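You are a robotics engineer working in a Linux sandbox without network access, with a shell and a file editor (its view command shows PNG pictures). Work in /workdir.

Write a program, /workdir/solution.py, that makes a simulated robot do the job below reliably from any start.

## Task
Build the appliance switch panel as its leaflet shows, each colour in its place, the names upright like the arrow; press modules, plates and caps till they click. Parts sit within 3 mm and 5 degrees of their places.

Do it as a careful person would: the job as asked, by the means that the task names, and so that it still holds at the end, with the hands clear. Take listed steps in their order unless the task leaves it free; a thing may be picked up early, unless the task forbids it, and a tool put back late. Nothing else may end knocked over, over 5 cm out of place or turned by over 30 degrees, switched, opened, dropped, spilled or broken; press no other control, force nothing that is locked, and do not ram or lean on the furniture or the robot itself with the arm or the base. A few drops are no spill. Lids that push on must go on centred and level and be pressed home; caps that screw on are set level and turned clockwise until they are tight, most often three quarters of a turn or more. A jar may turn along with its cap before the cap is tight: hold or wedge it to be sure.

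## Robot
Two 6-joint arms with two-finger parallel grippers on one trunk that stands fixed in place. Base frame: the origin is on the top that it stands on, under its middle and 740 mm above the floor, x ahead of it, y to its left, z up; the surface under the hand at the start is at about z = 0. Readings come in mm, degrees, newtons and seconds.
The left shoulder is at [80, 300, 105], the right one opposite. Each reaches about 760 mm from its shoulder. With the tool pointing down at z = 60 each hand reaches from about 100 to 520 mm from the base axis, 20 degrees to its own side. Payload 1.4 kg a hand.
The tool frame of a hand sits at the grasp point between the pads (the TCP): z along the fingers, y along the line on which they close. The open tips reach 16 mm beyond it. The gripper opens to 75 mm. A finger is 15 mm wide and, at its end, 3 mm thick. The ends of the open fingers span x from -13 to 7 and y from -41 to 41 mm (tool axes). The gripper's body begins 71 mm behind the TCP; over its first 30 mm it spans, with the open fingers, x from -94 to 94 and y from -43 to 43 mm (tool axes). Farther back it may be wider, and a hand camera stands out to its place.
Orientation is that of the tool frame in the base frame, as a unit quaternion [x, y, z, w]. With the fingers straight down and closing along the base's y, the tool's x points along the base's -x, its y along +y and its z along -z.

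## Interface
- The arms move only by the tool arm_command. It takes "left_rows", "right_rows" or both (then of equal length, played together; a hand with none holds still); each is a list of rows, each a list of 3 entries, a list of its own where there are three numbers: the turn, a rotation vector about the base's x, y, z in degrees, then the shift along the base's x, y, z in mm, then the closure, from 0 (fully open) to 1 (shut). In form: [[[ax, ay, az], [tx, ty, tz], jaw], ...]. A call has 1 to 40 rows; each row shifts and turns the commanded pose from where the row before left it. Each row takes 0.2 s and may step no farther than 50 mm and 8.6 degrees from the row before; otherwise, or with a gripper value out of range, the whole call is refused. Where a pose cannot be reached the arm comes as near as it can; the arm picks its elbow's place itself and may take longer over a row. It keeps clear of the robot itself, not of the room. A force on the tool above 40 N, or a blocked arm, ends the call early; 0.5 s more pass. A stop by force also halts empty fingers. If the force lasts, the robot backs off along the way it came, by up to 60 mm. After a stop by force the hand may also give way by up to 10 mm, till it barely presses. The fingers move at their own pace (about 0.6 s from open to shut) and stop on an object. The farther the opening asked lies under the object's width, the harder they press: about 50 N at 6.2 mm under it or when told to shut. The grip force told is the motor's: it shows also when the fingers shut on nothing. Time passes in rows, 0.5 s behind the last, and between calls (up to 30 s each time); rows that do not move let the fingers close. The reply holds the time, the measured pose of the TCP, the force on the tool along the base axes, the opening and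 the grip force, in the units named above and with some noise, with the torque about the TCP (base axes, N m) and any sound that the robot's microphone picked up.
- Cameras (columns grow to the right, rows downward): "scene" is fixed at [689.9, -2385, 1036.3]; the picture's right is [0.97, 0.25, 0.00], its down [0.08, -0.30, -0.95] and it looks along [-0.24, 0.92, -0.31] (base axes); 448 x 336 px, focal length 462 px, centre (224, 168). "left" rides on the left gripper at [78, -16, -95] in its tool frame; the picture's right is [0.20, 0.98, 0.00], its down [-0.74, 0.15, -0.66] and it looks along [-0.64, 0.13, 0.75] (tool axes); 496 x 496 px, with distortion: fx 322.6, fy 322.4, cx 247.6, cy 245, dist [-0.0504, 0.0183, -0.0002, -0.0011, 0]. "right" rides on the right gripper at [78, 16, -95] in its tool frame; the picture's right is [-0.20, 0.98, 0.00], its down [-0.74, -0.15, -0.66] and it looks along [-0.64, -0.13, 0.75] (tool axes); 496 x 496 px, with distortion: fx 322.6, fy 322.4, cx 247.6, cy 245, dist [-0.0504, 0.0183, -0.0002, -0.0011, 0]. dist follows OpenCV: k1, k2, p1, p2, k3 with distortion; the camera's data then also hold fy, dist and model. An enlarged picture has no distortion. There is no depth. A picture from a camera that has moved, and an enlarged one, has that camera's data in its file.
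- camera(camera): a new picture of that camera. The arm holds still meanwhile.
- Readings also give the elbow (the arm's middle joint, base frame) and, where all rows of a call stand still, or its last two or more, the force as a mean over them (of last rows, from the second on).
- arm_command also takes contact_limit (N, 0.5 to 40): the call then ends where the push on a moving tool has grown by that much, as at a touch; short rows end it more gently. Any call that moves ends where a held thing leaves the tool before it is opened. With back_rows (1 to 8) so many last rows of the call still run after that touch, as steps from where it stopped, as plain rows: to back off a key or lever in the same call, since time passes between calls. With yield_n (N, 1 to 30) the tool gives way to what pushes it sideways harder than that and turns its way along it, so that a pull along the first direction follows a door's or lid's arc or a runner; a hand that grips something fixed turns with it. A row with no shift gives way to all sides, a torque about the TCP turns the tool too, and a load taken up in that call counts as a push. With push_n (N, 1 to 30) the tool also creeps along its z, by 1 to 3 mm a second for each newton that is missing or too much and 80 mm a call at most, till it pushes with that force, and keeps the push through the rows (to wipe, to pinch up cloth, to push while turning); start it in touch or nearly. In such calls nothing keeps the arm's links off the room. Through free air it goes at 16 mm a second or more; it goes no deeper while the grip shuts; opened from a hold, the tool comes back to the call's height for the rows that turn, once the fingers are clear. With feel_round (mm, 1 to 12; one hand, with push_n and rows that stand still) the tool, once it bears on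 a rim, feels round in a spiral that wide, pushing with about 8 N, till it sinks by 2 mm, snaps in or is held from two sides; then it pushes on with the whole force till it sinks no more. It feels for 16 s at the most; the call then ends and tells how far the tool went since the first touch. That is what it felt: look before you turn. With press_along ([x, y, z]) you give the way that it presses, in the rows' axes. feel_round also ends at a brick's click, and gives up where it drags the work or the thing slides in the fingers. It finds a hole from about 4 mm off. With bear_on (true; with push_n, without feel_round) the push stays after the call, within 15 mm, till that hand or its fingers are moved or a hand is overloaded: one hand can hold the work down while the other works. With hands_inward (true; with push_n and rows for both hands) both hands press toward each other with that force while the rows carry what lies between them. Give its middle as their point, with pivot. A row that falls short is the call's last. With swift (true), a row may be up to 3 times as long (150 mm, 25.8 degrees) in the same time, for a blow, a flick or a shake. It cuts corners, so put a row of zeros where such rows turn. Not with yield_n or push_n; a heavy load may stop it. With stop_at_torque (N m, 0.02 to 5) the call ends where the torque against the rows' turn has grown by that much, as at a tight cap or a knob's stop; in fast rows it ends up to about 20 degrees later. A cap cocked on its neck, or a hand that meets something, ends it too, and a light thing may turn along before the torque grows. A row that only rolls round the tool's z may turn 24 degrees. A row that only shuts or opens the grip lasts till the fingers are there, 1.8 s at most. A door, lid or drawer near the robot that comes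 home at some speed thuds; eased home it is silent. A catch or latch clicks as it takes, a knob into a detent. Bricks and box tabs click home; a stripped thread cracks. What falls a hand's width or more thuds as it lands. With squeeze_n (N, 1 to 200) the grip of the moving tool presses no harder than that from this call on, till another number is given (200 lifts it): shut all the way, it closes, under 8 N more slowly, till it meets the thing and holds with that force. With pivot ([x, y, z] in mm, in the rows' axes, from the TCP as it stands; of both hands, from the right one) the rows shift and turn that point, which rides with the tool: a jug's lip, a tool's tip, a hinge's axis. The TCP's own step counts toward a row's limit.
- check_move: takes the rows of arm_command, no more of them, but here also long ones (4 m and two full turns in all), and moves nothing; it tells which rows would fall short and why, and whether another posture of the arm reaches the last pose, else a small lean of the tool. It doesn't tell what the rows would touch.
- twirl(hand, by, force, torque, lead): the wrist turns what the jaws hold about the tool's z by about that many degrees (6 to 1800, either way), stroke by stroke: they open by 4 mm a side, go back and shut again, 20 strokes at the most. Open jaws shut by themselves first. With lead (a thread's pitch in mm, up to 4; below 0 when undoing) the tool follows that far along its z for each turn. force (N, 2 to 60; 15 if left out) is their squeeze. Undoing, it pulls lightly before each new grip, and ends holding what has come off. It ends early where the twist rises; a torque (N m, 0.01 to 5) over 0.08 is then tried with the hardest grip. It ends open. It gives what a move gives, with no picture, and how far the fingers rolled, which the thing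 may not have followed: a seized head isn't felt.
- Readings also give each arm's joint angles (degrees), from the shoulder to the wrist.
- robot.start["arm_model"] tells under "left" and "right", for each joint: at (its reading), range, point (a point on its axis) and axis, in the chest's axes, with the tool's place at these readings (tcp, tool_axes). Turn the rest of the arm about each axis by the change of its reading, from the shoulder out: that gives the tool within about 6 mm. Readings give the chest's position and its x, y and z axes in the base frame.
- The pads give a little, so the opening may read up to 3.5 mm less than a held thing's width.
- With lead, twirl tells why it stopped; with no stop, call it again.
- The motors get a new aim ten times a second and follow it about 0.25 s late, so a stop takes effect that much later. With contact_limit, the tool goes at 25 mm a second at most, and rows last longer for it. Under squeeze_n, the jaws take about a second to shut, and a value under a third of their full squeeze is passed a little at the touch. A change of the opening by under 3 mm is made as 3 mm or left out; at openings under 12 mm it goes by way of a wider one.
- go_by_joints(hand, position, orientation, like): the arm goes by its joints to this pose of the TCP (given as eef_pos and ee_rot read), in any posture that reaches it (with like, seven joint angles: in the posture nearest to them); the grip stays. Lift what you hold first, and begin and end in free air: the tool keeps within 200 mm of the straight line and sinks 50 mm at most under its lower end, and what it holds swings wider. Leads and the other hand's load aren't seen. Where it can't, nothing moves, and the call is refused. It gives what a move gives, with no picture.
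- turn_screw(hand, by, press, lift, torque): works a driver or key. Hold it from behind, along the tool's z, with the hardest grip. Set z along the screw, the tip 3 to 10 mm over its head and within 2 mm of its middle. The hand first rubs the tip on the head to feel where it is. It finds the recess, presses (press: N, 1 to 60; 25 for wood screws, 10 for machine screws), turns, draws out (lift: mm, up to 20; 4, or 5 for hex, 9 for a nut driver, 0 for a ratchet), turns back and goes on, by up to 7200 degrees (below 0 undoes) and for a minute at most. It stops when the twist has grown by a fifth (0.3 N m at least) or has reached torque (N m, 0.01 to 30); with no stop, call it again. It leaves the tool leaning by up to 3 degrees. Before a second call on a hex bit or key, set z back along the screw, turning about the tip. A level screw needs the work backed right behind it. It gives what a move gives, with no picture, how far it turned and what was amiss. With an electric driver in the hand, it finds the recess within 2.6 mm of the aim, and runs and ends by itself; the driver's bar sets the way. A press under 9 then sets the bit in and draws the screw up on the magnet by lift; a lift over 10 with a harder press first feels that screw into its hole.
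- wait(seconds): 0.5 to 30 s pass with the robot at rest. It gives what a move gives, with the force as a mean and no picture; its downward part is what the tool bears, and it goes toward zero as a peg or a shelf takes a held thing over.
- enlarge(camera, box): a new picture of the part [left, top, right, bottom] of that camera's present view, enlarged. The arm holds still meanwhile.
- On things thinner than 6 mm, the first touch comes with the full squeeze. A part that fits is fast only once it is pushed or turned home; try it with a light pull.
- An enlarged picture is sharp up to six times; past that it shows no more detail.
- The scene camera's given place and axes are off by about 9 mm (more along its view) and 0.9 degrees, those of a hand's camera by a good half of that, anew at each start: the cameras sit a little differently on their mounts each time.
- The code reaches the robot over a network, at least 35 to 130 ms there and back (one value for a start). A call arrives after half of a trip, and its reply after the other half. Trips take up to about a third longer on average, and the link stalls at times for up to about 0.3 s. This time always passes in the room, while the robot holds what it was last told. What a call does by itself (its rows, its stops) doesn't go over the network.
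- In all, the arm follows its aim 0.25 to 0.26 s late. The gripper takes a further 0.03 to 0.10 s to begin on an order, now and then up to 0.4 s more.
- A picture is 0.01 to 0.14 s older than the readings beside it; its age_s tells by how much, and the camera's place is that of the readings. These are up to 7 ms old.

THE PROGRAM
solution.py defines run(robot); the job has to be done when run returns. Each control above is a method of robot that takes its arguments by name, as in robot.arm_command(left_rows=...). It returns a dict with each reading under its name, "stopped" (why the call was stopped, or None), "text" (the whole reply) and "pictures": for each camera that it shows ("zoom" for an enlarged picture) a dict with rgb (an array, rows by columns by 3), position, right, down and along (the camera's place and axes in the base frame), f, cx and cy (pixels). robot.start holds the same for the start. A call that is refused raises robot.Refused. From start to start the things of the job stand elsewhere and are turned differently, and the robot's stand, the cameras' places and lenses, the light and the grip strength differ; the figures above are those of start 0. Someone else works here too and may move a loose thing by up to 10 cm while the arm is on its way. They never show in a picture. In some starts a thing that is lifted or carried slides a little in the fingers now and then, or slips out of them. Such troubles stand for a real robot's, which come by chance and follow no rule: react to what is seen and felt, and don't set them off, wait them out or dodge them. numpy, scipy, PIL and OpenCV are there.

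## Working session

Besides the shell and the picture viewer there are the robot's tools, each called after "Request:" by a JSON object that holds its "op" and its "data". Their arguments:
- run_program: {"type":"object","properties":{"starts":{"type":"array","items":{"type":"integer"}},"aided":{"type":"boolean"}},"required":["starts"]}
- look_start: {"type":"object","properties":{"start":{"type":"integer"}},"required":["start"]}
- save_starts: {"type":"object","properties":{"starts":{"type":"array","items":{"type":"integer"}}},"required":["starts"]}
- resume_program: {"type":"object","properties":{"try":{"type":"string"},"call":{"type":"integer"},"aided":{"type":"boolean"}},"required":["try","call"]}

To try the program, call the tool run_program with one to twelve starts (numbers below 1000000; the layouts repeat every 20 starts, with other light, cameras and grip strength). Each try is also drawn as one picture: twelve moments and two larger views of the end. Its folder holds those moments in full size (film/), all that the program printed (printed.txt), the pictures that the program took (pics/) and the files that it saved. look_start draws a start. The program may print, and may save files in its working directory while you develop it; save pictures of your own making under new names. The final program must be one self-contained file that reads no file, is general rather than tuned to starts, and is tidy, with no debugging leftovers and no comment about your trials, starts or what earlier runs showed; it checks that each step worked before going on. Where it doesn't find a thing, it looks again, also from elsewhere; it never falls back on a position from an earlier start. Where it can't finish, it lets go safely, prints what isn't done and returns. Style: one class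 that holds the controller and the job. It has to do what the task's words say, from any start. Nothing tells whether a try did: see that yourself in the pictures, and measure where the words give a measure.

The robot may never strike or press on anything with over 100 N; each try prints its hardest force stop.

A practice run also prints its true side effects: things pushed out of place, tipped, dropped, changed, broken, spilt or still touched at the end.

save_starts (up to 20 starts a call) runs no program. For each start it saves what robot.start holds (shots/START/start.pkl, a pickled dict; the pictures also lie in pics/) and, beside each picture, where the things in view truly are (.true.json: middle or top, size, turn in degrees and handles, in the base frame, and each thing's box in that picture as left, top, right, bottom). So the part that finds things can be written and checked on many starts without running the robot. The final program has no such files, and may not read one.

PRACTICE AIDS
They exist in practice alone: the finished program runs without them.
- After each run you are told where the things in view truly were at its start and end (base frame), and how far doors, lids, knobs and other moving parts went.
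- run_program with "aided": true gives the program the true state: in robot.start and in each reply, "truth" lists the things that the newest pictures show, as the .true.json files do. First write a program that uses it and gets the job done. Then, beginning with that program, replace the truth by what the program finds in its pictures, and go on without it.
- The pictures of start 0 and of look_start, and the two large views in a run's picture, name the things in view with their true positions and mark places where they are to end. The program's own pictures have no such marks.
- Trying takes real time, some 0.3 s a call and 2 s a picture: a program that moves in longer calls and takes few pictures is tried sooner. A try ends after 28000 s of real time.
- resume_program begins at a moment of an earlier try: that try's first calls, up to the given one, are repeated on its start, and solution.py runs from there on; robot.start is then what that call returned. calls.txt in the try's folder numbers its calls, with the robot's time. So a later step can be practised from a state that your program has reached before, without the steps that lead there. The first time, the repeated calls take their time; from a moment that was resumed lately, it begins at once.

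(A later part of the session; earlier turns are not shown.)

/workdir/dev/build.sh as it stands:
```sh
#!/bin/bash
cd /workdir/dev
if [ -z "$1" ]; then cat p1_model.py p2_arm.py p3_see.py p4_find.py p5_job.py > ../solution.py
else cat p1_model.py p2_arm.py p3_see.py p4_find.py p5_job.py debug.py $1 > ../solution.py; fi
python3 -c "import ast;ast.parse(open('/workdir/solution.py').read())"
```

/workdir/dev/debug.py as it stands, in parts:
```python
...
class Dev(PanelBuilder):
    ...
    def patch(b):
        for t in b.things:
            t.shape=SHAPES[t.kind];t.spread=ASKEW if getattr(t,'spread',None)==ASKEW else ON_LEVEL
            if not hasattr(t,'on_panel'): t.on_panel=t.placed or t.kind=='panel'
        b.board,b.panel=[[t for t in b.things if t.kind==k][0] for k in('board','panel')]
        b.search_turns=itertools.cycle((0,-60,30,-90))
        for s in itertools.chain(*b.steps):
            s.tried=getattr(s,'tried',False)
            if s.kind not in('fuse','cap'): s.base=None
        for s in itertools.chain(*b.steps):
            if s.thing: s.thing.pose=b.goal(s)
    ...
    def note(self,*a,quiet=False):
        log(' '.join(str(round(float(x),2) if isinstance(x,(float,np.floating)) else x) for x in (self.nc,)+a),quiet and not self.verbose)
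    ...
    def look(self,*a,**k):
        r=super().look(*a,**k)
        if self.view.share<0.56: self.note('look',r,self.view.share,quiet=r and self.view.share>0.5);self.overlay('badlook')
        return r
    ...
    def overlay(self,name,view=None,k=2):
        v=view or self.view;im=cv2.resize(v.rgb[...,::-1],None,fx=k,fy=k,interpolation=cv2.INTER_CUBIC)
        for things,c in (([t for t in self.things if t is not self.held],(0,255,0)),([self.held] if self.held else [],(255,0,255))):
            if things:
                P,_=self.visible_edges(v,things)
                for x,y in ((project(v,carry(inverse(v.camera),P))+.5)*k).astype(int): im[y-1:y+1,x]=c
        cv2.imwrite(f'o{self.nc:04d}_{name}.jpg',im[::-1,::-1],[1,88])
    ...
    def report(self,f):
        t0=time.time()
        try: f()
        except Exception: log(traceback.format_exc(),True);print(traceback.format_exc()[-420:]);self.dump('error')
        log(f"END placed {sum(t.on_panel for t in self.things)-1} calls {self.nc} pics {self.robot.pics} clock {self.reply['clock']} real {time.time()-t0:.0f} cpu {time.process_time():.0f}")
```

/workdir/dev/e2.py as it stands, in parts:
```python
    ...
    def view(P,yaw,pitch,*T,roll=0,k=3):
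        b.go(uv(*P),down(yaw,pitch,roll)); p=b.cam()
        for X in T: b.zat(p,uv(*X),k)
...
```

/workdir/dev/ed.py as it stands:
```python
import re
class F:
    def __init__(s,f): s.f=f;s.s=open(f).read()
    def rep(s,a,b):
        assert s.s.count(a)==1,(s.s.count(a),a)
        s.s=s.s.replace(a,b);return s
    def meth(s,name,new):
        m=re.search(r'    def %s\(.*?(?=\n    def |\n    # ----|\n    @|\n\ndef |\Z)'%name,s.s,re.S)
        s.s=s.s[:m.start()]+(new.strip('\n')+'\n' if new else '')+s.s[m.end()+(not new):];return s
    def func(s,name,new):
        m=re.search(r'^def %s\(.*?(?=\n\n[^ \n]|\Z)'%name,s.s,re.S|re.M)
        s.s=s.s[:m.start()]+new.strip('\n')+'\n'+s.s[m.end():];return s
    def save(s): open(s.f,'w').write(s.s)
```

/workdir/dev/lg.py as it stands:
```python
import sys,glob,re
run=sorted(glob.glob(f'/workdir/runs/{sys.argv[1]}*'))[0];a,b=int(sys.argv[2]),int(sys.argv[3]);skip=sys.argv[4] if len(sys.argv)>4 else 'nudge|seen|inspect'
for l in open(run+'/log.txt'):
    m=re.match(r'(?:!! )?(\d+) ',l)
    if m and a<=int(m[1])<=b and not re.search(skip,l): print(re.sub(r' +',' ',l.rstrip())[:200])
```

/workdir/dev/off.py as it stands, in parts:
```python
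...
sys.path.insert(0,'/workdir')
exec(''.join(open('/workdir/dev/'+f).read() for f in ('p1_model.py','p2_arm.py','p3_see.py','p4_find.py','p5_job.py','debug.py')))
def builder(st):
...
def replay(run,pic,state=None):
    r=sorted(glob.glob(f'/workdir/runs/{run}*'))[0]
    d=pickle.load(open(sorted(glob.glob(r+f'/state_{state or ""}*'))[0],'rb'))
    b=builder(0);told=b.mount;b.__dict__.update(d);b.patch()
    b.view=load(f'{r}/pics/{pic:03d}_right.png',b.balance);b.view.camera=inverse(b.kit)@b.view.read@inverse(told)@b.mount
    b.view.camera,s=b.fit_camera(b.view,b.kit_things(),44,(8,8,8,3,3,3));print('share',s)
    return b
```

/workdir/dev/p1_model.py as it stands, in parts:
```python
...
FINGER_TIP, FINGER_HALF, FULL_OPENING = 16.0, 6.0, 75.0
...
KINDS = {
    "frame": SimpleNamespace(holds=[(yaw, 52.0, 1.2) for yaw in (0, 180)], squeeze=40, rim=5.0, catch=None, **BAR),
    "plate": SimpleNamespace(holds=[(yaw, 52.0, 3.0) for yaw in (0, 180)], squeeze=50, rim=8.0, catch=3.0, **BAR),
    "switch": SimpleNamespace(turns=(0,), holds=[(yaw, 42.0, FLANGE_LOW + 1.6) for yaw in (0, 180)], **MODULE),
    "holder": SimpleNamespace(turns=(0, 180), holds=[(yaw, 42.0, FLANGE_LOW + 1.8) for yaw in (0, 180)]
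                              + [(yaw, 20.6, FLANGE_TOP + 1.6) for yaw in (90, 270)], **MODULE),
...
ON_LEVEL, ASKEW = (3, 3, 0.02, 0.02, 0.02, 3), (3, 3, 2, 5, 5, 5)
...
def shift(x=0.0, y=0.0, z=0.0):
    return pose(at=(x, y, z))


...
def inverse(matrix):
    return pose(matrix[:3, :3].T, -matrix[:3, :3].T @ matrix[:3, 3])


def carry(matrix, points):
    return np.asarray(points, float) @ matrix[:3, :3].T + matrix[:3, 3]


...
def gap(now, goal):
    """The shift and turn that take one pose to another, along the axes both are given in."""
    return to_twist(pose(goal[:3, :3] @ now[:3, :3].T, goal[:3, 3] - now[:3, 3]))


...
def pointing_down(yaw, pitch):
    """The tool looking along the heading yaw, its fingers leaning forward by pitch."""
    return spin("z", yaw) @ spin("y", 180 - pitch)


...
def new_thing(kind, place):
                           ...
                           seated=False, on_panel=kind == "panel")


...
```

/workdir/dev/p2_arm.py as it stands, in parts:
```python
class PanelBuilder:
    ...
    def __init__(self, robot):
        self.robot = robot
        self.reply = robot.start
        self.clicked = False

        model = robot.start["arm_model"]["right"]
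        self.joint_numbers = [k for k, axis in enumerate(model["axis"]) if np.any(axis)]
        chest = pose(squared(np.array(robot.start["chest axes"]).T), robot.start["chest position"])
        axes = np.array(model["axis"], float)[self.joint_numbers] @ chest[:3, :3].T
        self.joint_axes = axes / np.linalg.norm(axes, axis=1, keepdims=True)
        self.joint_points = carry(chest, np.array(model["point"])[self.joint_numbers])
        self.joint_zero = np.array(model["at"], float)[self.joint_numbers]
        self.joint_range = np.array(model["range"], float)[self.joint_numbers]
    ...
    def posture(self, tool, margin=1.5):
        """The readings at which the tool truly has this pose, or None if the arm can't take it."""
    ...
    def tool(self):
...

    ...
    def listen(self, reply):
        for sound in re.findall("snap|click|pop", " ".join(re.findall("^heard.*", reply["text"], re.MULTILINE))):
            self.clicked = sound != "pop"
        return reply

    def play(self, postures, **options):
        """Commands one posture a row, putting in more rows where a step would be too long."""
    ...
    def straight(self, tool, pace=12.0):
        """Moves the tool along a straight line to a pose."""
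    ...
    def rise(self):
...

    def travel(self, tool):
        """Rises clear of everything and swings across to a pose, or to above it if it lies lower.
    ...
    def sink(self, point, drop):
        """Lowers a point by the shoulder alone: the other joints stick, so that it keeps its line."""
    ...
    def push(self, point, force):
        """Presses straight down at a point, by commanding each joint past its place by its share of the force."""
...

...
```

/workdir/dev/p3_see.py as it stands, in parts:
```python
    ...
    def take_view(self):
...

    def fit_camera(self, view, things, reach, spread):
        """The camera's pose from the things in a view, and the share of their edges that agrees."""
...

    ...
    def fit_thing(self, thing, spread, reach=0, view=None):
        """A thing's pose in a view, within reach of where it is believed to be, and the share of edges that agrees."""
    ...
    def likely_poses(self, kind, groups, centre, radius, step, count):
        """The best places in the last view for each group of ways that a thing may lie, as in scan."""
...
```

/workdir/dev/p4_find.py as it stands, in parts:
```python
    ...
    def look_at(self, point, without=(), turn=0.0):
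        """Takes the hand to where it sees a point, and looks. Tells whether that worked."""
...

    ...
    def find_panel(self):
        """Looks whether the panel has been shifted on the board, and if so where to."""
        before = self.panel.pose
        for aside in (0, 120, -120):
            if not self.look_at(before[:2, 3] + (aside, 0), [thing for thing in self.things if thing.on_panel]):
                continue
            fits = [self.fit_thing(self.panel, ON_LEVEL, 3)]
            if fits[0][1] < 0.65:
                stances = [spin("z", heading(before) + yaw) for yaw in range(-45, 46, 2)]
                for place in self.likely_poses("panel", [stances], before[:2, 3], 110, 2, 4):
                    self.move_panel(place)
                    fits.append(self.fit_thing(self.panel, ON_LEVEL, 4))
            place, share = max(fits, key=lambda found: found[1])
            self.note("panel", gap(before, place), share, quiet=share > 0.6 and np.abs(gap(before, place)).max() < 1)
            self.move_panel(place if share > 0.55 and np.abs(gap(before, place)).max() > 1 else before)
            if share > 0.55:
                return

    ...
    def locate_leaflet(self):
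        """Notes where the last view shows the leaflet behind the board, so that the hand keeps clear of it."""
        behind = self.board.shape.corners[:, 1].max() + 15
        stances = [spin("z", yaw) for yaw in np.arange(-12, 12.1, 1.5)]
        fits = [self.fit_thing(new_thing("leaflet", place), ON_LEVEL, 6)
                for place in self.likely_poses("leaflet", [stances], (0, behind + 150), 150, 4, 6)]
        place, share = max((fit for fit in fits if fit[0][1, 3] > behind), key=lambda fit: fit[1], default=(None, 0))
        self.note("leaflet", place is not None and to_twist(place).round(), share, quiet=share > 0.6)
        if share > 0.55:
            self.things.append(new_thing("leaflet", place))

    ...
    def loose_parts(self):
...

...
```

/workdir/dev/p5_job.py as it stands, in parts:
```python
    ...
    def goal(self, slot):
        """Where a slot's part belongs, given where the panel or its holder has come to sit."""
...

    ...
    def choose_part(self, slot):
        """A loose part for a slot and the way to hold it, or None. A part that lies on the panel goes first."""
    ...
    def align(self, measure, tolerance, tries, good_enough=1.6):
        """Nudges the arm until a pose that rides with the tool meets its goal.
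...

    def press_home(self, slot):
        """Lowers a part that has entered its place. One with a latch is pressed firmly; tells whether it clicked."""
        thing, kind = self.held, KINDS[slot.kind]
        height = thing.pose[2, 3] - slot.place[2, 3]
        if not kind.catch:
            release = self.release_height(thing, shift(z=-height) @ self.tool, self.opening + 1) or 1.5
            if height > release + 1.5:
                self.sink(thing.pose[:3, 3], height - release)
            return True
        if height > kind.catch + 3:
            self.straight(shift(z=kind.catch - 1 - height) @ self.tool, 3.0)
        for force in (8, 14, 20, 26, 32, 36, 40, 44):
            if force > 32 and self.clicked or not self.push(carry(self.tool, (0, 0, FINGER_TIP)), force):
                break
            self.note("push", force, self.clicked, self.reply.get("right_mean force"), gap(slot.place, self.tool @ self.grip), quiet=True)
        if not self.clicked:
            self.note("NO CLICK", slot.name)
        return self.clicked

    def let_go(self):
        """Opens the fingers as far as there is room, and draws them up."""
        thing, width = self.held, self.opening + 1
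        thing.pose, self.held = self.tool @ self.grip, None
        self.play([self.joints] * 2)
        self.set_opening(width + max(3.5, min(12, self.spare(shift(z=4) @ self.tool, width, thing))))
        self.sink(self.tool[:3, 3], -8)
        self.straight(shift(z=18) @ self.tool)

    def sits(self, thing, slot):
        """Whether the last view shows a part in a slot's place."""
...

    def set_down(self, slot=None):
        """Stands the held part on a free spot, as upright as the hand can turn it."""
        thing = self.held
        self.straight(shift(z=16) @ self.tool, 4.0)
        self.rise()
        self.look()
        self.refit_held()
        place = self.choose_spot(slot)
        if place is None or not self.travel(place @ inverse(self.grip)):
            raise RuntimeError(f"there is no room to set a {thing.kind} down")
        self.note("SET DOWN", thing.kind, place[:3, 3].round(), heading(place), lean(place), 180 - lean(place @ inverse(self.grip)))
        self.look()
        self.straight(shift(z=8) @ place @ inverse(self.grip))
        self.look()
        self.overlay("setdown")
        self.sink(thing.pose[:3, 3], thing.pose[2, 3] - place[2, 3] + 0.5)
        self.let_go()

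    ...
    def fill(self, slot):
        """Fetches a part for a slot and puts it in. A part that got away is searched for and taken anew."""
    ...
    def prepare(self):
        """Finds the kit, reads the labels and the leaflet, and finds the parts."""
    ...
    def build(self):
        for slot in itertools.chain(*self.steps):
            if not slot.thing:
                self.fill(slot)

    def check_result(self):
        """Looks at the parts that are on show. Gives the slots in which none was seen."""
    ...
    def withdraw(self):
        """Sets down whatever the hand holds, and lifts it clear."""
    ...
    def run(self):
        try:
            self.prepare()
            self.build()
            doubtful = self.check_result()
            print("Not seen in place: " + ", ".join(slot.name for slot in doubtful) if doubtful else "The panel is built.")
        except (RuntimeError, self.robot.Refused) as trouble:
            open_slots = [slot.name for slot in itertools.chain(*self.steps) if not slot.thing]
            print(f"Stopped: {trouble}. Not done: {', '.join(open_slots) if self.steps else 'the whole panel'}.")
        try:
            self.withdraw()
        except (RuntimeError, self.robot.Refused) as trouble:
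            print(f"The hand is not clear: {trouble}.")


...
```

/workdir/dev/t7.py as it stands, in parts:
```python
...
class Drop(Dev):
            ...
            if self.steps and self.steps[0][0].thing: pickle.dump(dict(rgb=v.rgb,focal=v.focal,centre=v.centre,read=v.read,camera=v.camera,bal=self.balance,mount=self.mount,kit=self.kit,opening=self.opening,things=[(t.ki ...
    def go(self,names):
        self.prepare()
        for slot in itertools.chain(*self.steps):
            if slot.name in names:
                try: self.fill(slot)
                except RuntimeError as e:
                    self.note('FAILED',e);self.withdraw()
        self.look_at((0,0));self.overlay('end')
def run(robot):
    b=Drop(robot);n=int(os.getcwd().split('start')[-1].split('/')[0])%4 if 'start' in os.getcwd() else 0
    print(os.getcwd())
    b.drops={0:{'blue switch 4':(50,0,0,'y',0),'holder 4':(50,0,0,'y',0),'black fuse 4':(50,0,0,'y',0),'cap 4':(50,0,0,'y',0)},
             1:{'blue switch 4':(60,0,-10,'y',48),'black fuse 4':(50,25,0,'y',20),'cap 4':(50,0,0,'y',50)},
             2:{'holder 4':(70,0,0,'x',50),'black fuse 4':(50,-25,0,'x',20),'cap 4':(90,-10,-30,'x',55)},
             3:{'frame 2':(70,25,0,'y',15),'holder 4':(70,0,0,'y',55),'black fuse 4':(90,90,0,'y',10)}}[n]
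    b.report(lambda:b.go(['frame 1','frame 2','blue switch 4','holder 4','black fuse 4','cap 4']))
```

View /tmp/m.jpg

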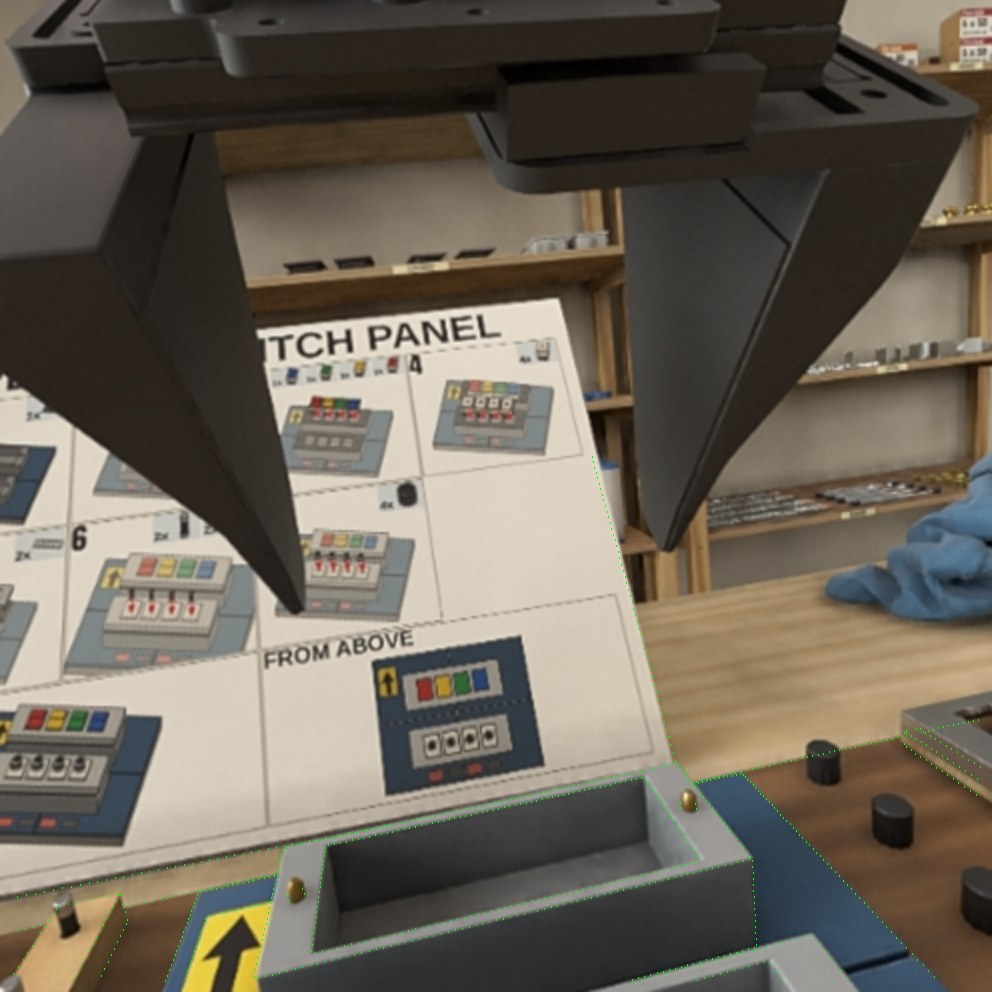

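```bash
cd /workdir/dev; python3 - <<'EOF'
from ed import F
f=F('p4_find.py')
f.rep('''        fits = [self.fit_thing(new_thing("leaflet", place), ON_LEVEL, 6)
                for place in self.likely_poses("leaflet", [stances], (0, behind + 150), 150, 4, 6)]''','''        fits = [self.fit_thing(new_thing("leaflet", place), ON_LEVEL, 6) for x in (-120, 0, 120)
                for place in self.likely_poses("leaflet", [stances], (x, behind + 60), 60, 4, 4)]''')
f.rep('''np.abs(gap(before, place)).max() > 1 else before)''','''np.abs(gap(before, place)).max() > 4 else before)''')
f.rep('''quiet=share > 0.6 and np.abs(gap(before, place)).max() < 1)''','''quiet=share > 0.6 and np.abs(gap(before, place)).max() < 4)''')
f.save()
f=F('p2_arm.py')
f.rep('''        self.clicked = False
''','''        self.clicked = False        # whether the last sound was that of a latch taking
        self.latches = 0            # how many were heard to take, less those heard to come open
        self.doubtful_latches = 0   # how many should have taken and were never heard to
''')
f.rep('''            self.clicked = sound != "pop"
''','''            self.clicked = sound != "pop"
            self.latches += 1 if self.clicked else -1
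''').save()
f=F('p5_job.py')
f.rep('''    def set_down(self, slot=None):''','''    def press_again(self, slot):
        """Presses on a seated part with the fingertips, astride what may stand in its middle."""
        opening, tips = {"plate": 38.0, "holder": 20.0}.get(slot.kind, 4.0), shift(z=FINGER_TIP)
        top = self.goal(slot) @ shift(z=slot.thing.shape.corners[:, 2].max() + 10)
        hovers = [top @ pointing_down(yaw, pitch) for pitch in range(0, 41, 5) for yaw in (0, 180)]
        hover = next((hover for hover in hovers if self.posture(hover @ inverse(tips), 3) is not None), None)
        self.rise()
        self.jaw, self.clicked = 1 - opening / FULL_OPENING, False
        if hover is None or not (self.travel(hover @ inverse(tips)) and self.look()):
            return
        self.straight(hover @ inverse(tips))
        if self.align(lambda settled: (self.tool @ tips, hover) if self.look(settled=settled) else None,
                      (1, 1, 2, 3, 3, 2), 16):
            self.sink((self.tool @ tips)[:3, 3], 10)
            self.overlay("again")
            self.press()
            self.overlay("again", self.take_view())
            self.draw_up()

    def check_latches(self, last):
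        """Presses the parts round the last slot once more if fewer latches were heard to hold than should."""
        seated = [slot for slot in itertools.chain(*self.steps) if slot.thing and KINDS[slot.kind].catch]
        for slot in sorted(seated, key=lambda slot: np.linalg.norm(slot.place - last.place))[:6]:
            if self.latches + self.doubtful_latches < len(seated):
                self.note("PRESS AGAIN", slot.name, self.latches, len(seated))
                self.press_again(slot)
        self.doubtful_latches = len(seated) - self.latches

    def set_down(self, slot=None):''')
f.rep('''    def press_home(self, slot):''','''    def press(self):
        """Presses down ever harder with the fingertips: firmly in any case, and more till a click is heard."""
        for force in (8, 14, 20, 26, 32, 36, 40, 44):
            if force > 32 and self.clicked or not self.push(carry(self.tool, (0, 0, FINGER_TIP)), force):
                break
            self.note("push", force, self.clicked, self.reply.get("right_mean force"), self.tool[:3, 3], quiet=True)
        self.play([self.joints] * 2)

    def draw_up(self):
        self.sink(self.tool[:3, 3], -8)
        self.straight(shift(z=18) @ self.tool)

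    def press_home(self, slot):''')
f.rep('''        for force in (8, 14, 20, 26, 32, 36, 40, 44):
            if force > 32 and self.clicked or not self.push(carry(self.tool, (0, 0, FINGER_TIP)), force):
                break
            self.note("push", force, self.clicked, self.reply.get("right_mean force"), gap(slot.place, self.tool @ self.grip), quiet=True)
        if not self.clicked:''','''        self.press()
        if not self.clicked:''')
f.rep('''        self.sink(self.tool[:3, 3], -8)
        self.straight(shift(z=18) @ self.tool)

    def sits''','''        self.draw_up()

    def sits''')
f.rep('''            if not slot.thing:
                self.fill(slot)
''','''            if not slot.thing:
                self.fill(slot)
                self.check_latches(slot)
''')
f.rep('''            print("Not seen in place: " + ", ".join(slot.name for slot in doubtful) if doubtful else "The panel is built.")
''','''            print("Not seen in place: " + ", ".join(slot.name for slot in doubtful) if doubtful else "The panel is built.")
            if self.doubtful_latches > 0:
                print(f"Not heard to click: {self.doubtful_latches} of the latches.")
''')
f.save()
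f=F('debug.py')
f.rep("        b.search_turns=","        b.doubtful_latches=0;b.latches=sum(bool(s.thing and KINDS[s.kind].catch) for s in itertools.chain(*b.steps))\n        b.search_turns=").save()
EOF
python3 h6.py >/dev/null; cat > h6.py <<'EOF'
from off import *
import os;os.chdir('/tmp')
for run,pic in (('028_start308',13),('028_start209',13),('028_start306',13),('028_start207',13)):
    b=replay(run,pic);b.things=[b.board,b.panel];b.verbose=True
    b.view.camera,s=b.fit_camera(b.view,b.things,44,(8,8,8,3,3,3));b.locate_leaflet()
EOF
python3 h6.py; python3 lg.py 028_start211 1079 1101 | cut -c1-120
```

```text
share 0.6279650651337376
0 leaflet [-107.  156.    0.   -0.   -0.   -5.] 0.9
share 0.5465784513606015
0 leaflet [-91. 176.   0.   0.  -0.  -3.] 0.8
share 0.5614292819335351
0 leaflet [-62. 169.  -0.  -0.   0.  -3.] 0.85
share 0.4303506852477637
0 leaflet [-72. 186.  -0.   0.  -0.  -0.] 0.75
1081 sits cap 1 [ 0.14 0.16 0. 0. -0. -0. ] 0.88
1086 panel [ 0.42 0.15 0. 0. 0. -0.01] 0.9
1091 sits blue switch 4 [-0.44 -0.91 -0. 0. -0. 0.66] 0.65
1092 sits green switch 3 [ 0.3 -1.01 -0. 0. 0. -0. ] 0.82
1093 sits yellow switch 2 [-0.62 -0.01 -0. 0. 0. 0.38] 0.73
1094 sits red switch 1 [-0.07 -0.35 0. 0. -0. -0.29] 0.79
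1095 sits plate 1 [-0.01 0.1 0. 0. -0. -0.46] 0.88
1096 sits plate 2 [-0.11 -0.01 -0. -0. -0. 0.01] 0.83
1097 sits cap 4 [-0.01 0.09 -0. 0. -0. -0. ] 0.85
1098 sits cap 3 [-0.06 0.16 0. 0. 0. -0. ] 0.86
1099 sits cap 2 [ 0.06 0.41 -0. 0. 0. -0. ] 0.86
1100 sits cap 1 [-0.05 -0.03 -0. 0. 0. 0. ] 0.84
```

```bash
cd /workdir/dev; python3 - <<'EOF'
s=open('t7.py').read()
s=s[:s.index('    def go(')]+'''    def go(self,names):
        self.prepare()
        for slot in itertools.chain(*self.steps):
            if slot.name in names:
                if slot.name in self.drops:
                    first=self.choose_part(slot)[0]
                    for t in self.loose_parts():
                        if t.kind==slot.kind and t is not first: t.colour='x'
                try: self.fill(slot);self.check_latches(slot)
                except RuntimeError as e:
                    self.note('FAILED',e);self.withdraw()
        for slot in itertools.chain(*self.steps):
            if slot.thing and KINDS[slot.kind].catch: self.note('again',slot.name);self.press_again(slot)
        self.look_at((0,0));self.overlay('end')
def run(robot):
    b=Drop(robot);n=int(os.getcwd().split('start')[-1].split('/')[0])%4 if 'start' in os.getcwd() else 0
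    b.drops={0:{'black fuse 4':(50,0,0,'y',0),'cap 4':(50,0,0,'y',0)},
             1:{'black fuse 4':(50,25,0,'y',20),'cap 4':(50,0,0,'y',45)},
             2:{'holder 4':(70,0,0,'y',40),'black fuse 4':(50,-25,0,'x',10),'cap 4':(90,-10,-30,'y',40)},
             3:{'black fuse 4':(90,90,0,'y',10),'cap 4':(90,-70,0,'y',0)}}[n]
    b.report(lambda:b.go(['frame 2','holder 4','black fuse 4','cap 4']+(['plate 2'] if n==0 else ['frame 1','blue switch 4'] if n==1 else [])))
'''
open('t7.py','w').write(s)
EOF
./build.sh t7.py
```

```text
(no output)
```

Request:
{"op": "run_program", "data": {"starts": [300,301,302,303]}}

```text
start 300: the program ran to its end; ended at 520 s after 440 calls; force stops 3, the hardest at 43 N; side effects: none; picture: runs/029_start300/film.png
truly, at the start (base frame, mm): grid frame middle [219.0, -14.0, 24.0], turned -45.0 degrees; grid frame middle [158.0, -75.0, 24.0], turned -45.0 degrees; front plate middle [622.0, -417.0, 26.0], turned -45.0 degrees; front plate middle [561.0, -478.0, 26.0], turned -45.0 degrees; red switch module middle [495.0, -537.0, 31.0], turned -45.0 degrees; fuse holder middle [184.0, -226.0, 31.0], turned -45.0 degrees; yellow switch module middle [410.0, -453.0, 31.0], turned -45.0 degrees; green switch module middle [537.0, -580.0, 31.0], turned -45.0 degrees; blue switch module middle [453.0, -495.0, 31.0], turned -45.0 degrees; tiled switch panel middle [357.0, -279.0, 42.0], turned -45.0 degrees; switch panel leaflet middle [536.0, -90.0, 133.0], turned -48.0 degrees; switch kit board middle [357.0, -279.0, 13.0], turned -45.0 degrees
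truly, at the end (base frame, mm): grid frame middle [219.0, -14.0, 24.0], turned -45.0 degrees; grid frame middle [329.0, -308.0, 70.0], turned -45.0 degrees; red three amp fuse middle [285.0, -118.0, 28.0], turned -45.0 degrees; front plate middle [329.0, -308.0, 79.0], turned -45.0 degrees; front plate middle [562.0, -478.0, 26.0], turned -45.0 degrees; red switch module middle [495.0, -537.0, 31.0], turned -45.0 degrees; fuse holder middle [184.0, -226.0, 31.0], turned -45.0 degrees; fuse cap middle [359.0, -337.0, 97.0], turned -46.0 degrees; yellow switch module middle [410.0, -453.0, 31.0], turned -45.0 degrees; fuse holder middle [359.0, -337.0, 70.0], turned -45.0 degrees; fuse cap middle [487.0, -380.0, 20.0], turned -45.0 degrees; green switch module middle [538.0, -580.0, 31.0], turned -45.0 degrees; fuse holder middle [99.0, -141.0, 31.0], turned -45.0 degrees; fuse cap middle [518.0, -349.0, 20.0], turned -45.0 degrees; blue switch module middle [453.0, -495.0, 31.0], turned -45.0 degrees; fuse holder middle [57.0, -99.0, 31.0], turned -45.0 degrees
206 SLIPPED black fuse 4 [-165.   98.   56.]
206 AGAIN black fuse 4 [array([-165.,   98.,   56.])]
218 found fuse black [-166.  119.   28.   72.  -70.   69.] 0.9 True
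218 AGAIN black fuse 4 [array([-166.,  119.,   28.]), array([-165.,   63.,   15.]), array([-165.,   27.,   15.]), array([-165.,   -9.,   15.])]
228 found fuse red [-165.   63.   15.   -0.    0.   -0.] 0.91 False
229 found fuse red [-165.   27.   15.   -0.    0.   -0.] 0.91 False
230 found fuse black [-165.   -9.   15.   -0.    0.   -0.] 0.87 False
231 found fuse black [-167.  118.   29.   73.  -70.   70.] 0.78 True
302 SLIPPED cap 4 [163. -21.  51.]
302 AGAIN cap 4 [array([163., -21.,  51.])]
314 found cap None [164. -21.  12.   0.   0. -61.] 0.9 False
366 again holder 4
!! 383 arm_command 449.2 stopped in row 3 (right hand): the force on the tool passed its limit at 43 N (the readings are from after the stop); the commanded pose is now the measured one []
389 again plate 2
!! 407 arm_command 479.4 stopped in row 3 (right hand): the force on the tool passed its limit at 40 N (the readings are from after the stop); the commanded pose is now the measured one []
413 again cap 4
!! 429 arm_command 506.8 stopped in row 2 (right hand): the force on the tool passed its limit at 42 N (the readings are from after the stop); the commanded pose is now the measured one []
END placed 5 calls 440 pics 172 clock 520.0 real 798 cpu 106

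start 301: the program ran to its end; ended at 1090 s after 946 calls; force stops 2, the hardest at 43 N; side effects: none; picture: runs/029_start301/film.png
truly, at the start (base frame, mm): grid frame middle [219.0, -14.0, 24.0], turned -45.0 degrees; grid frame middle [158.0, -75.0, 24.0], turned -45.0 degrees; front plate middle [622.0, -417.0, 26.0], turned -45.0 degrees; front plate middle [561.0, -478.0, 26.0], turned -45.0 degrees; red switch module middle [495.0, -537.0, 31.0], turned -45.0 degrees; fuse holder middle [184.0, -226.0, 31.0], turned -45.0 degrees; yellow switch module middle [410.0, -453.0, 31.0], turned -45.0 degrees; fuse holder middle [141.0, -184.0, 31.0], turned -45.0 degrees; green switch module middle [537.0, -580.0, 31.0], turned -45.0 degrees; fuse holder middle [99.0, -141.0, 31.0], turned -45.0 degrees; blue switch module middle [453.0, -495.0, 31.0], turned -45.0 degrees; fuse holder middle [57.0, -99.0, 31.0], turned -45.0 degrees; tiled switch panel middle [357.0, -279.0, 42.0], turned -45.0 degrees; switch kit board middle [357.0, -279.0, 13.0], turned -45.0 degrees; switch panel leaflet middle [542.0, -88.0, 133.0], turned -46.0 degrees
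truly, at the end (base frame, mm): grid frame middle [329.0, -308.0, 70.0], turned -45.0 degrees; grid frame middle [386.0, -251.0, 70.0], turned -45.0 degrees; red three amp fuse middle [285.0, -118.0, 28.0], turned -45.0 degrees; front plate middle [622.0, -417.0, 26.0], turned -45.0 degrees; front plate middle [562.0, -478.0, 26.0], turned -45.0 degrees; red switch module middle [495.0, -537.0, 31.0], turned -45.0 degrees; fuse holder middle [184.0, -226.0, 31.0], turned -45.0 degrees; fuse cap middle [359.0, -337.0, 97.0], turned -44.0 degrees; yellow switch module middle [409.0, -451.0, 31.0], turned -46.0 degrees; fuse holder middle [359.0, -337.0, 70.0], turned -45.0 degrees; fuse cap middle [487.0, -380.0, 20.0], turned -45.0 degrees; green switch module middle [538.0, -580.0, 31.0], turned -45.0 degrees; fuse holder middle [99.0, -141.0, 31.0], turned -45.0 degrees; fuse cap middle [518.0, -349.0, 20.0], turned -45.0 degrees; blue switch module middle [415.0, -281.0, 70.0], turned -45.0 degrees; fuse holder middle [57.0, -99.0, 31.0], turned -45.0 degrees
15.] 60.0 90.0 0.54
420 AGAIN black fuse 4 [array([202., -75.,  15.])]
437 found fuse black [202. -76.  15.  47. -81.  47.] 0.74 False
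438 part black fuse 4 [202. -76.  15.  47. -81.  47.] [-193.  -92.  -28.    0.    0.  -60.] 6.2 12 None
463 SET DOWN fuse [206. -74.  15.] 60.0 90.0 0.59
473 AGAIN black fuse 4 [array([203., -75.,  16.])]
489 found fuse black [203. -75.  15.  48. -81.  48.] 0.79 False
490 part black fuse 4 [203. -75.  15.  48. -81.  48.] [-193.  -92.  -28.   -0.   -0.  -61.] 6.2 12 None
517 SET DOWN fuse [206. -74.  16.] 60.0 90.0 0.37
527 AGAIN black fuse 4 [array([205., -76.,  18.])]
540 found fuse black [204. -75.  15.  48. -81.  48.] 0.8 False
541 part black fuse 4 [204. -75.  15.  48. -81.  48.] [-195.  -92.  -28.    0.    0.  -61.] 6.2 16 None
569 SET DOWN fuse [206. -74.  16.] 60.0 90.0 0.28
581 AGAIN black fuse 4 [array([202., -76.,  15.])]
593 found fuse black [202. -76.  15.  47. -81.  47.] 0.75 False
594 part black fuse 4 [202. -76.  15.  47. -81.  47.] [-192.  -92.  -28.   -0.   -0.  -60.] 6.2 8 None
623 SET DOWN fuse [206. -74.  15.] 60.0 90.0 0.3
634 AGAIN black fuse 4 [array([202., -76.,  17.])]
648 found fuse black [202. -76.  15.  47. -81.  47.] 0.76 False
649 part black fuse 4 [202. -76.  15.  47. -81.  47.] [-193.  -92.  -28.    0.    0.  -61.] 6.2 12 None
681 SET DOWN fuse [206. -74.  17.] 60.0 90.0 0.73
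691 AGAIN black fuse 4 [array([203., -76.,  16.])]
714 found fuse black [200. -74.  15.  47. -81.  47.] 0.76 False
715 part black fuse 4 [200. -74.  15.  47. -81.  47.] [-191.  -90.  -28.   -0.   -0.  -60.] 6.2 8 None
741 SET DOWN fuse [206. -74.  16.] 60.0 90.0 0.47
751 AGAIN black fuse 4 [array([202., -74.,  16.])]
765 found fuse black [206. -77.  15.  47. -81.  47.] 0.8 False
765 FAILED the black fuse 4 could not be seated
789 SLIPPED cap 4 [172. -17.  61.]
789 AGAIN cap 4 [array([172., -17.,  61.])]
801 found cap None [172. -16.  12.   0.   0. -61.] 0.87 False
856 again blue switch 4
!! 874 arm_command 1015.4 stopped in row 2 (right hand): the force on the tool passed its limit at 42 N (the readings are from after the stop); the commanded pose is now the measured one []
880 again holder 4
919    align False 16 [ 4.56  3.79 -5.74  0.49 -2.23  0.25] 0.73
919 again cap 4
!! 935 arm_command 1077.8 stopped in row 3 (right hand): the force on the tool passed its limit at 43 N (the readings are from after the stop); the commanded pose is now the measured one []
END placed 5 calls 946 pics 366 clock 1090.4 real 1534 cpu 236

start 302: the program ran to its end; ended at 826 s after 616 calls; force stops 1, the hardest at 41 N; side effects: none; picture: runs/029_start302/film.png
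truly, at the start (base frame, mm): grid frame middle [219.0, -14.0, 24.0], turned -45.0 degrees; grid frame middle [158.0, -75.0, 24.0], turned -45.0 degrees; front plate middle [622.0, -417.0, 26.0], turned -45.0 degrees; front plate middle [561.0, -478.0, 26.0], turned -45.0 degrees; red switch module middle [495.0, -537.0, 31.0], turned -45.0 degrees; fuse holder middle [184.0, -226.0, 31.0], turned -45.0 degrees; yellow switch module middle [410.0, -453.0, 31.0], turned -45.0 degrees; green switch module middle [537.0, -580.0, 31.0], turned -45.0 degrees; blue switch module middle [453.0, -495.0, 31.0], turned -45.0 degrees; switch panel leaflet middle [523.0, -68.0, 133.0], turned -46.0 degrees; tiled switch panel middle [357.0, -279.0, 42.0], turned -45.0 degrees; switch kit board middle [357.0, -279.0, 13.0], turned -45.0 degrees
truly, at the end (base frame, mm): grid frame middle [219.0, -14.0, 24.0], turned -45.0 degrees; grid frame middle [329.0, -308.0, 70.0], turned -45.0 degrees; black five amp fuse middle [359.0, -337.0, 85.0], turned -43.0 degrees; red three amp fuse middle [285.0, -118.0, 28.0], turned -45.0 degrees; front plate middle [622.0, -417.0, 26.0], turned -45.0 degrees; front plate middle [561.0, -478.0, 26.0], turned -45.0 degrees; red switch module middle [495.0, -537.0, 31.0], turned -45.0 degrees; fuse holder middle [184.0, -226.0, 31.0], turned -45.0 degrees; fuse cap middle [457.0, -410.0, 20.0], turned -45.0 degrees; yellow switch module middle [410.0, -453.0, 31.0], turned -45.0 degrees; fuse holder middle [359.0, -337.0, 70.0], turned -45.0 degrees; fuse cap middle [465.0, -455.0, 19.0], turned -15.0 degrees; green switch module middle [537.0, -580.0, 31.0], turned -45.0 degrees; fuse holder middle [99.0, -141.0, 31.0], turned -45.0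 degrees; fuse cap middle [518.0, -349.0, 20.0], turned -45.0 degrees; blue switch module middle [453.0, -495.0, 31.0], turned -45.0 degrees
.85 False
308 SLIPPED cap 4 [165.  -2.  87.]
308 AGAIN cap 4 [array([165.,  -2.,  87.])]
323 found cap None [169.  52.  19.  82. -60.  82.] 0.83 False
324 part cap 4 [169.  52.  19.  82. -60.  82.] [-174.   37.  -30.  -22.  -17. -105.] 15.0 16 None
353 SET DOWN cap [196. -38.  19.] 120.0 90.0 24.16
364 AGAIN cap 4 [array([198., -42.,  19.])]
390 found cap None [196. -41.  19.  48.  80. -48.] 0.73 False
391 part cap 4 [196. -41.  19.  48.  80. -48.] [-205.  -56.  -29.  -39.  -23. -113.] 15.0 16 None
398    align False
398 AGAIN cap 4 [array([197., -41.,  19.])]
410 found cap None [195. -41.  19.  48.  80. -48.] 0.7 False
411 part cap 4 [195. -41.  19.  48.  80. -48.] [-203.  -56.  -29.  -37.  -22. -114.] 15.0 16 None
418    align False
418 AGAIN cap 4 [array([197., -41.,  19.])]
430 found cap None [196. -41.  19.  49.  80. -49.] 0.75 False
431 part cap 4 [196. -41.  19.  49.  80. -49.] [-204.  -56.  -29.  -39.  -23. -113.] 15.0 16 None
438    align False
438 AGAIN cap 4 [array([197., -41.,  19.])]
467 found cap None [196. -41.  19.  48.  80. -48.] 0.75 False
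468 part cap 4 [196. -41.  19.  48.  80. -48.] [-204.  -56.  -29.  -39.  -23. -113.] 15.0 16 None
475    align False
475 AGAIN cap 4 [array([197., -41.,  19.])]
487 found cap None [196. -41.  19.  48.  80. -48.] 0.78 False
488 part cap 4 [196. -41.  19.  48.  80. -48.] [-205.  -56.  -29.  -39.  -23. -113.] 15.0 16 None
495    align False
495 AGAIN cap 4 [array([197., -41.,  19.])]
508 found cap None [196. -41.  19.  48.  80. -48.] 0.75 False
509 part cap 4 [196. -41.  19.  48.  80. -48.] [-204.  -56.  -29.  -39.  -23. -113.] 15.0 16 None
516    align False
516 AGAIN cap 4 [array([197., -41.,  19.])]
528 found cap None [196. -41.  19.  48.  80. -48.] 0.74 False
529 part cap 4 [196. -41.  19.  48.  80. -48.] [-204.  -56.  -29.  -37.  -22. -113.] 15.0 16 None
536    align False
536 AGAIN cap 4 [array([197., -41.,  19.])]
567 found cap None [196. -41.  19.  48.  80. -48.] 0.76 False
568 part cap 4 [196. -41.  19.  48.  80. -48.] [-205.  -56.  -29.  -39.  -23. -113.] 15.0 16 None
575    align False
575 AGAIN cap 4 [array([197., -41.,  19.])]
587 found cap None [197. -41.  19.  48.  80. -48.] 0.78 False
587 FAILED the cap 4 could not be seated
587 again holder 4
!! 605 arm_command 812.8 stopped in row 3 (right hand): the force on the tool passed its limit at 41 N (the readings are from after the stop); the commanded pose is now the measured one []
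END placed 3 calls 616 pics 249 clock 826.0 real 1092 cpu 262

start 303: the program ran to its end; ended at 960 s after 852 calls; force stops 2, the hardest at 41 N; side effects: none; picture: runs/029_start303/film.png
truly, at the start (base frame, mm): grid frame middle [219.0, -14.0, 24.0], turned -45.0 degrees; front plate middle [622.0, -417.0, 26.0], turned -45.0 degrees; front plate middle [561.0, -478.0, 26.0], turned -45.0 degrees; red switch module middle [495.0, -537.0, 31.0], turned -45.0 degrees; yellow switch module middle [410.0, -453.0, 31.0], turned -45.0 degrees; green switch module middle [537.0, -580.0, 31.0], turned -45.0 degrees; blue switch module middle [453.0, -495.0, 31.0], turned -45.0 degrees; switch panel leaflet middle [500.0, -54.0, 133.0], turned -45.0 degrees; tiled switch panel middle [357.0, -279.0, 42.0], turned -45.0 degrees; switch kit board middle [357.0, -279.0, 13.0], turned -45.0 degrees
truly, at the end (base frame, mm): grid frame middle [329.0, -308.0, 70.0], turned -45.0 degrees; grid frame middle [159.0, -75.0, 24.0], turned -45.0 degrees; red three amp fuse middle [285.0, -118.0, 28.0], turned -45.0 degrees; front plate middle [622.0, -417.0, 26.0], turned -45.0 degrees; front plate middle [562.0, -478.0, 26.0], turned -45.0 degrees; red switch module middle [495.0, -537.0, 31.0], turned -45.0 degrees; fuse holder middle [184.0, -226.0, 31.0], turned -45.0 degrees; fuse cap middle [359.0, -337.0, 97.0], turned -48.0 degrees; yellow switch module middle [410.0, -453.0, 31.0], turned -45.0 degrees; fuse holder middle [358.0, -338.0, 70.0], turned -45.0 degrees; fuse cap middle [463.0, -452.0, 19.0], turned 165.0 degrees; green switch module middle [537.0, -580.0, 31.0], turned -45.0 degrees; fuse holder middle [99.0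, -141.0, 31.0], turned -45.0 degrees; fuse cap middle [518.0, -349.0, 20.0], turned -45.0 degrees; blue switch module middle [453.0, -495.0, 31.0], turned -45.0 degrees; tiled switch panel middle [357.0, -279.0, 42.0], turned -45.0 degrees
grees)"]
!! 564 arm_command 621.4 None ["right hand out of reach, approached as far as the arm can: row 1 (row 1: the arm would meet the robot's body; short by 10.0 mm and 1.0 degrees)"]
566    align False 16 [-0.23 -0.13 -3.63  0.15  0.07  0.04] 0.71
566 AGAIN black fuse 4 [array([-302.,   81.,   15.])]
583 found fuse black [-302.   80.   15.   48.  -81.   48.] 0.7 False
584 part black fuse 4 [-302.   80.   15.   48.  -81.   48.] [314.  58. -29. -19. -32. -59.] 6.2 16 300
!! 589 arm_command 654.9 None ["right hand out of reach, approached as far as the arm can: row 10 (row 10: the arm would meet the robot's body; short by 3.0 mm and 0.0 degrees)"]
!! 593 arm_command 658.0 None ["right hand out of reach, approached as far as the arm can: row 4 (row 4: the arm would meet the robot's body; short by 5.0 mm and 1.0 degrees)"]
!! 597 arm_command 659.9 None ["right hand out of reach, approached as far as the arm can: row 1 (row 1: the arm would meet the robot's body; short by 8.0 mm and 1.0 degrees)"]
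!! 600 arm_command 661.1 None ["right hand out of reach, approached as far as the arm can: row 1 (row 1: the arm would meet the robot's body; short by 9.0 mm and 2.0 degrees)"]
!! 603 arm_command 662.4 None ["right hand out of reach, approached as far as the arm can: row 1 (row 1: the arm would meet the robot's body; short by 8.0 mm and 1.0 degrees)"]
!! 606 arm_command 663.6 None ["right hand out of reach, approached as far as the arm can: row 1 (row 1: the arm would meet the robot's body; short by 9.0 mm and 2.0 degrees)"]
681 SLIPPED cap 4 [94. 23. 92.]
681 AGAIN cap 4 [array([94., 23., 92.])]
692 found cap None [158.  55.  19.  21. -88.  21.] 0.8 False
693 part cap 4 [158.  55.  19.  21. -88.  21.] [-146.   49.  -31.   -3.  -12.  -26.] 15.0 16 None
723 SET DOWN cap [196. -38.  19.] 120.0 90.0 12.65
734 AGAIN cap 4 [array([194., -40.,  19.])]
745 review cap [164. -22.] 0.18
746 found cap None [190.  47.  12.  -0.  -0. -64.] 0.89 False
747 found cap None [193. -40.  19.  48.  80. -48.] 0.72 False
801 again holder 4
!! 818 arm_command 917.7 stopped in row 4 (right hand): the force on the tool passed its limit at 41 N (the readings are from after the stop); the commanded pose is now the measured one []
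824 again cap 4
!! 841 arm_command 946.5 stopped in row 4 (right hand): the force on the tool passed its limit at 40 N (the readings are from after the stop); the commanded pose is now the measured one []
END placed 4 calls 852 pics 385 clock 960.1 real 1402 cpu 249
```

```bash
cd /workdir/runs; grep -A1 "left the tool" 02[0-68]*/log.txt | grep -v "left the tool" | grep -v '^--' | cut -c1-110; cd ../dev; echo; python3 lg.py 029_start301 290 440 'nudge|seen|inspect|rival|push|review' | cut -c1-150 | head -50
```

```text
022_start203/log.txt-55 SLIPPED frame 1 [-284.   84.   76.]
026_start200/log.txt-720 SLIPPED plate 2 [282.   3.  63.]
028_start200/log.txt-564 SLIPPED plate 1 [284.  90.  71.]
028_start305/log.txt-598 SLIPPED plate 2 [287.  90.  38.]

290 part black fuse 4 [-141. 93. 15. 82. -60. 82.] [ 135. 75. -28. -0. -0. -108.] 6.2 8 None
294 refit fuse [ 0.32 0.59 0. 0. 0. -0.01] 0.75
297 refit fuse [ 0.05 0.28 0. 0. 0. -0.11] 0.78
297 align True 0 [ 0.29 -1.29 -1.55 0.1 0.24 -0.21] 0.78
300 refit fuse [ 0.01 0. 0. -0. -0. -0.08] 0.81
302 align True 1 [ 0.16 -1.23 0.09 0.27 0.18 -0.27] 0.83
305 closed 5.0 23.8 [ 0.08 -0.17 0.07 0.1 0.03 0.02] 0.87
309 held [ 0.23 0.08 0.02 0.05 0. -0.54] 0.86 0.87 5.0
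315 SET DOWN fuse [206. -74. 16.] 60.0 90.0 0.48
327 AGAIN black fuse 4 [array([202., -76., 15.])]
334 panel [ 0.05 -0.09 0. 0. 0. -0.06] 0.9
339 found fuse black [202. -75. 15. 47. -81. 47.] 0.81 False
340 part black fuse 4 [202. -75. 15. 47. -81. 47.] [-193. -92. -28. 0. 0. -61.] 6.2 12 None
344 refit fuse [ 0.43 -0.07 0. 0. -0. -0.21] 0.79
347 refit fuse [ 0.16 -0.01 0. 0. -0. -0.02] 0.78
347 align True 0 [ 0.47 -0.71 -3.88 0.29 0.32 -0.11] 0.73
350 refit fuse [-0.22 0.1 0. 0. -0. 0.25] 0.83
352 align True 1 [ 0.62 0.5 -0.28 0.2 0.44 -0.08] 0.73
355 closed 5.0 23.5 [ 0.02 -0.24 0.01 -0.44 0.25 -1.53] 0.85
359 held [ 0.04 -0.02 0.01 -0.01 0.03 -0.21] 0.85 0.85 5.0
364 SET DOWN fuse [206. -74. 16.] 60.0 90.0 0.77
373 AGAIN black fuse 4 [array([203., -75., 16.])]
380 panel [-0.04 -0.02 0. 0. 0. -0.08] 0.9
385 found fuse black [202. -75. 15. 48. -80. 48.] 0.75 False
386 part black fuse 4 [202. -75. 15. 48. -80. 48.] [-193. -91. -28. -0. -0. -62.] 6.2 12 None
390 refit fuse [-0.14 -0.02 0. 0. -0. -0.27] 0.77
393 refit fuse [ 0.19 -0.01 0. 0. -0. 0.24] 0.78
393 align True 0 [ 1.12 -0.49 -3.84 0.3 0.24 0.15] 0.73
396 refit fuse [-0.29 0.07 0. 0. -0. 0.17] 0.84
398 align True 1 [ 1.1 0.17 -0.7 0.27 0.47 -0.34] 0.73
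401 closed 5.0 23.8 [-0.73 0.45 0.04 -0.13 0.07 -0.41] 0.8
405 held [-0.27 0.14 0.02 0.01 -0.05 0.49] 0.88 0.8 5.0
410 SET DOWN fuse [206. -74. 15.] 60.0 90.0 0.54
420 AGAIN black fuse 4 [array([202., -75., 15.])]
427 panel [-0.29 -0.11 0. 0. 0. -0.07] 0.91
437 found fuse black [202. -76. 15. 47. -81. 47.] 0.74 False
438 part black fuse 4 [202. -76. 15. 47. -81. 47.] [-193. -92. -28. 0. 0. -60.] 6.2 12 None
```

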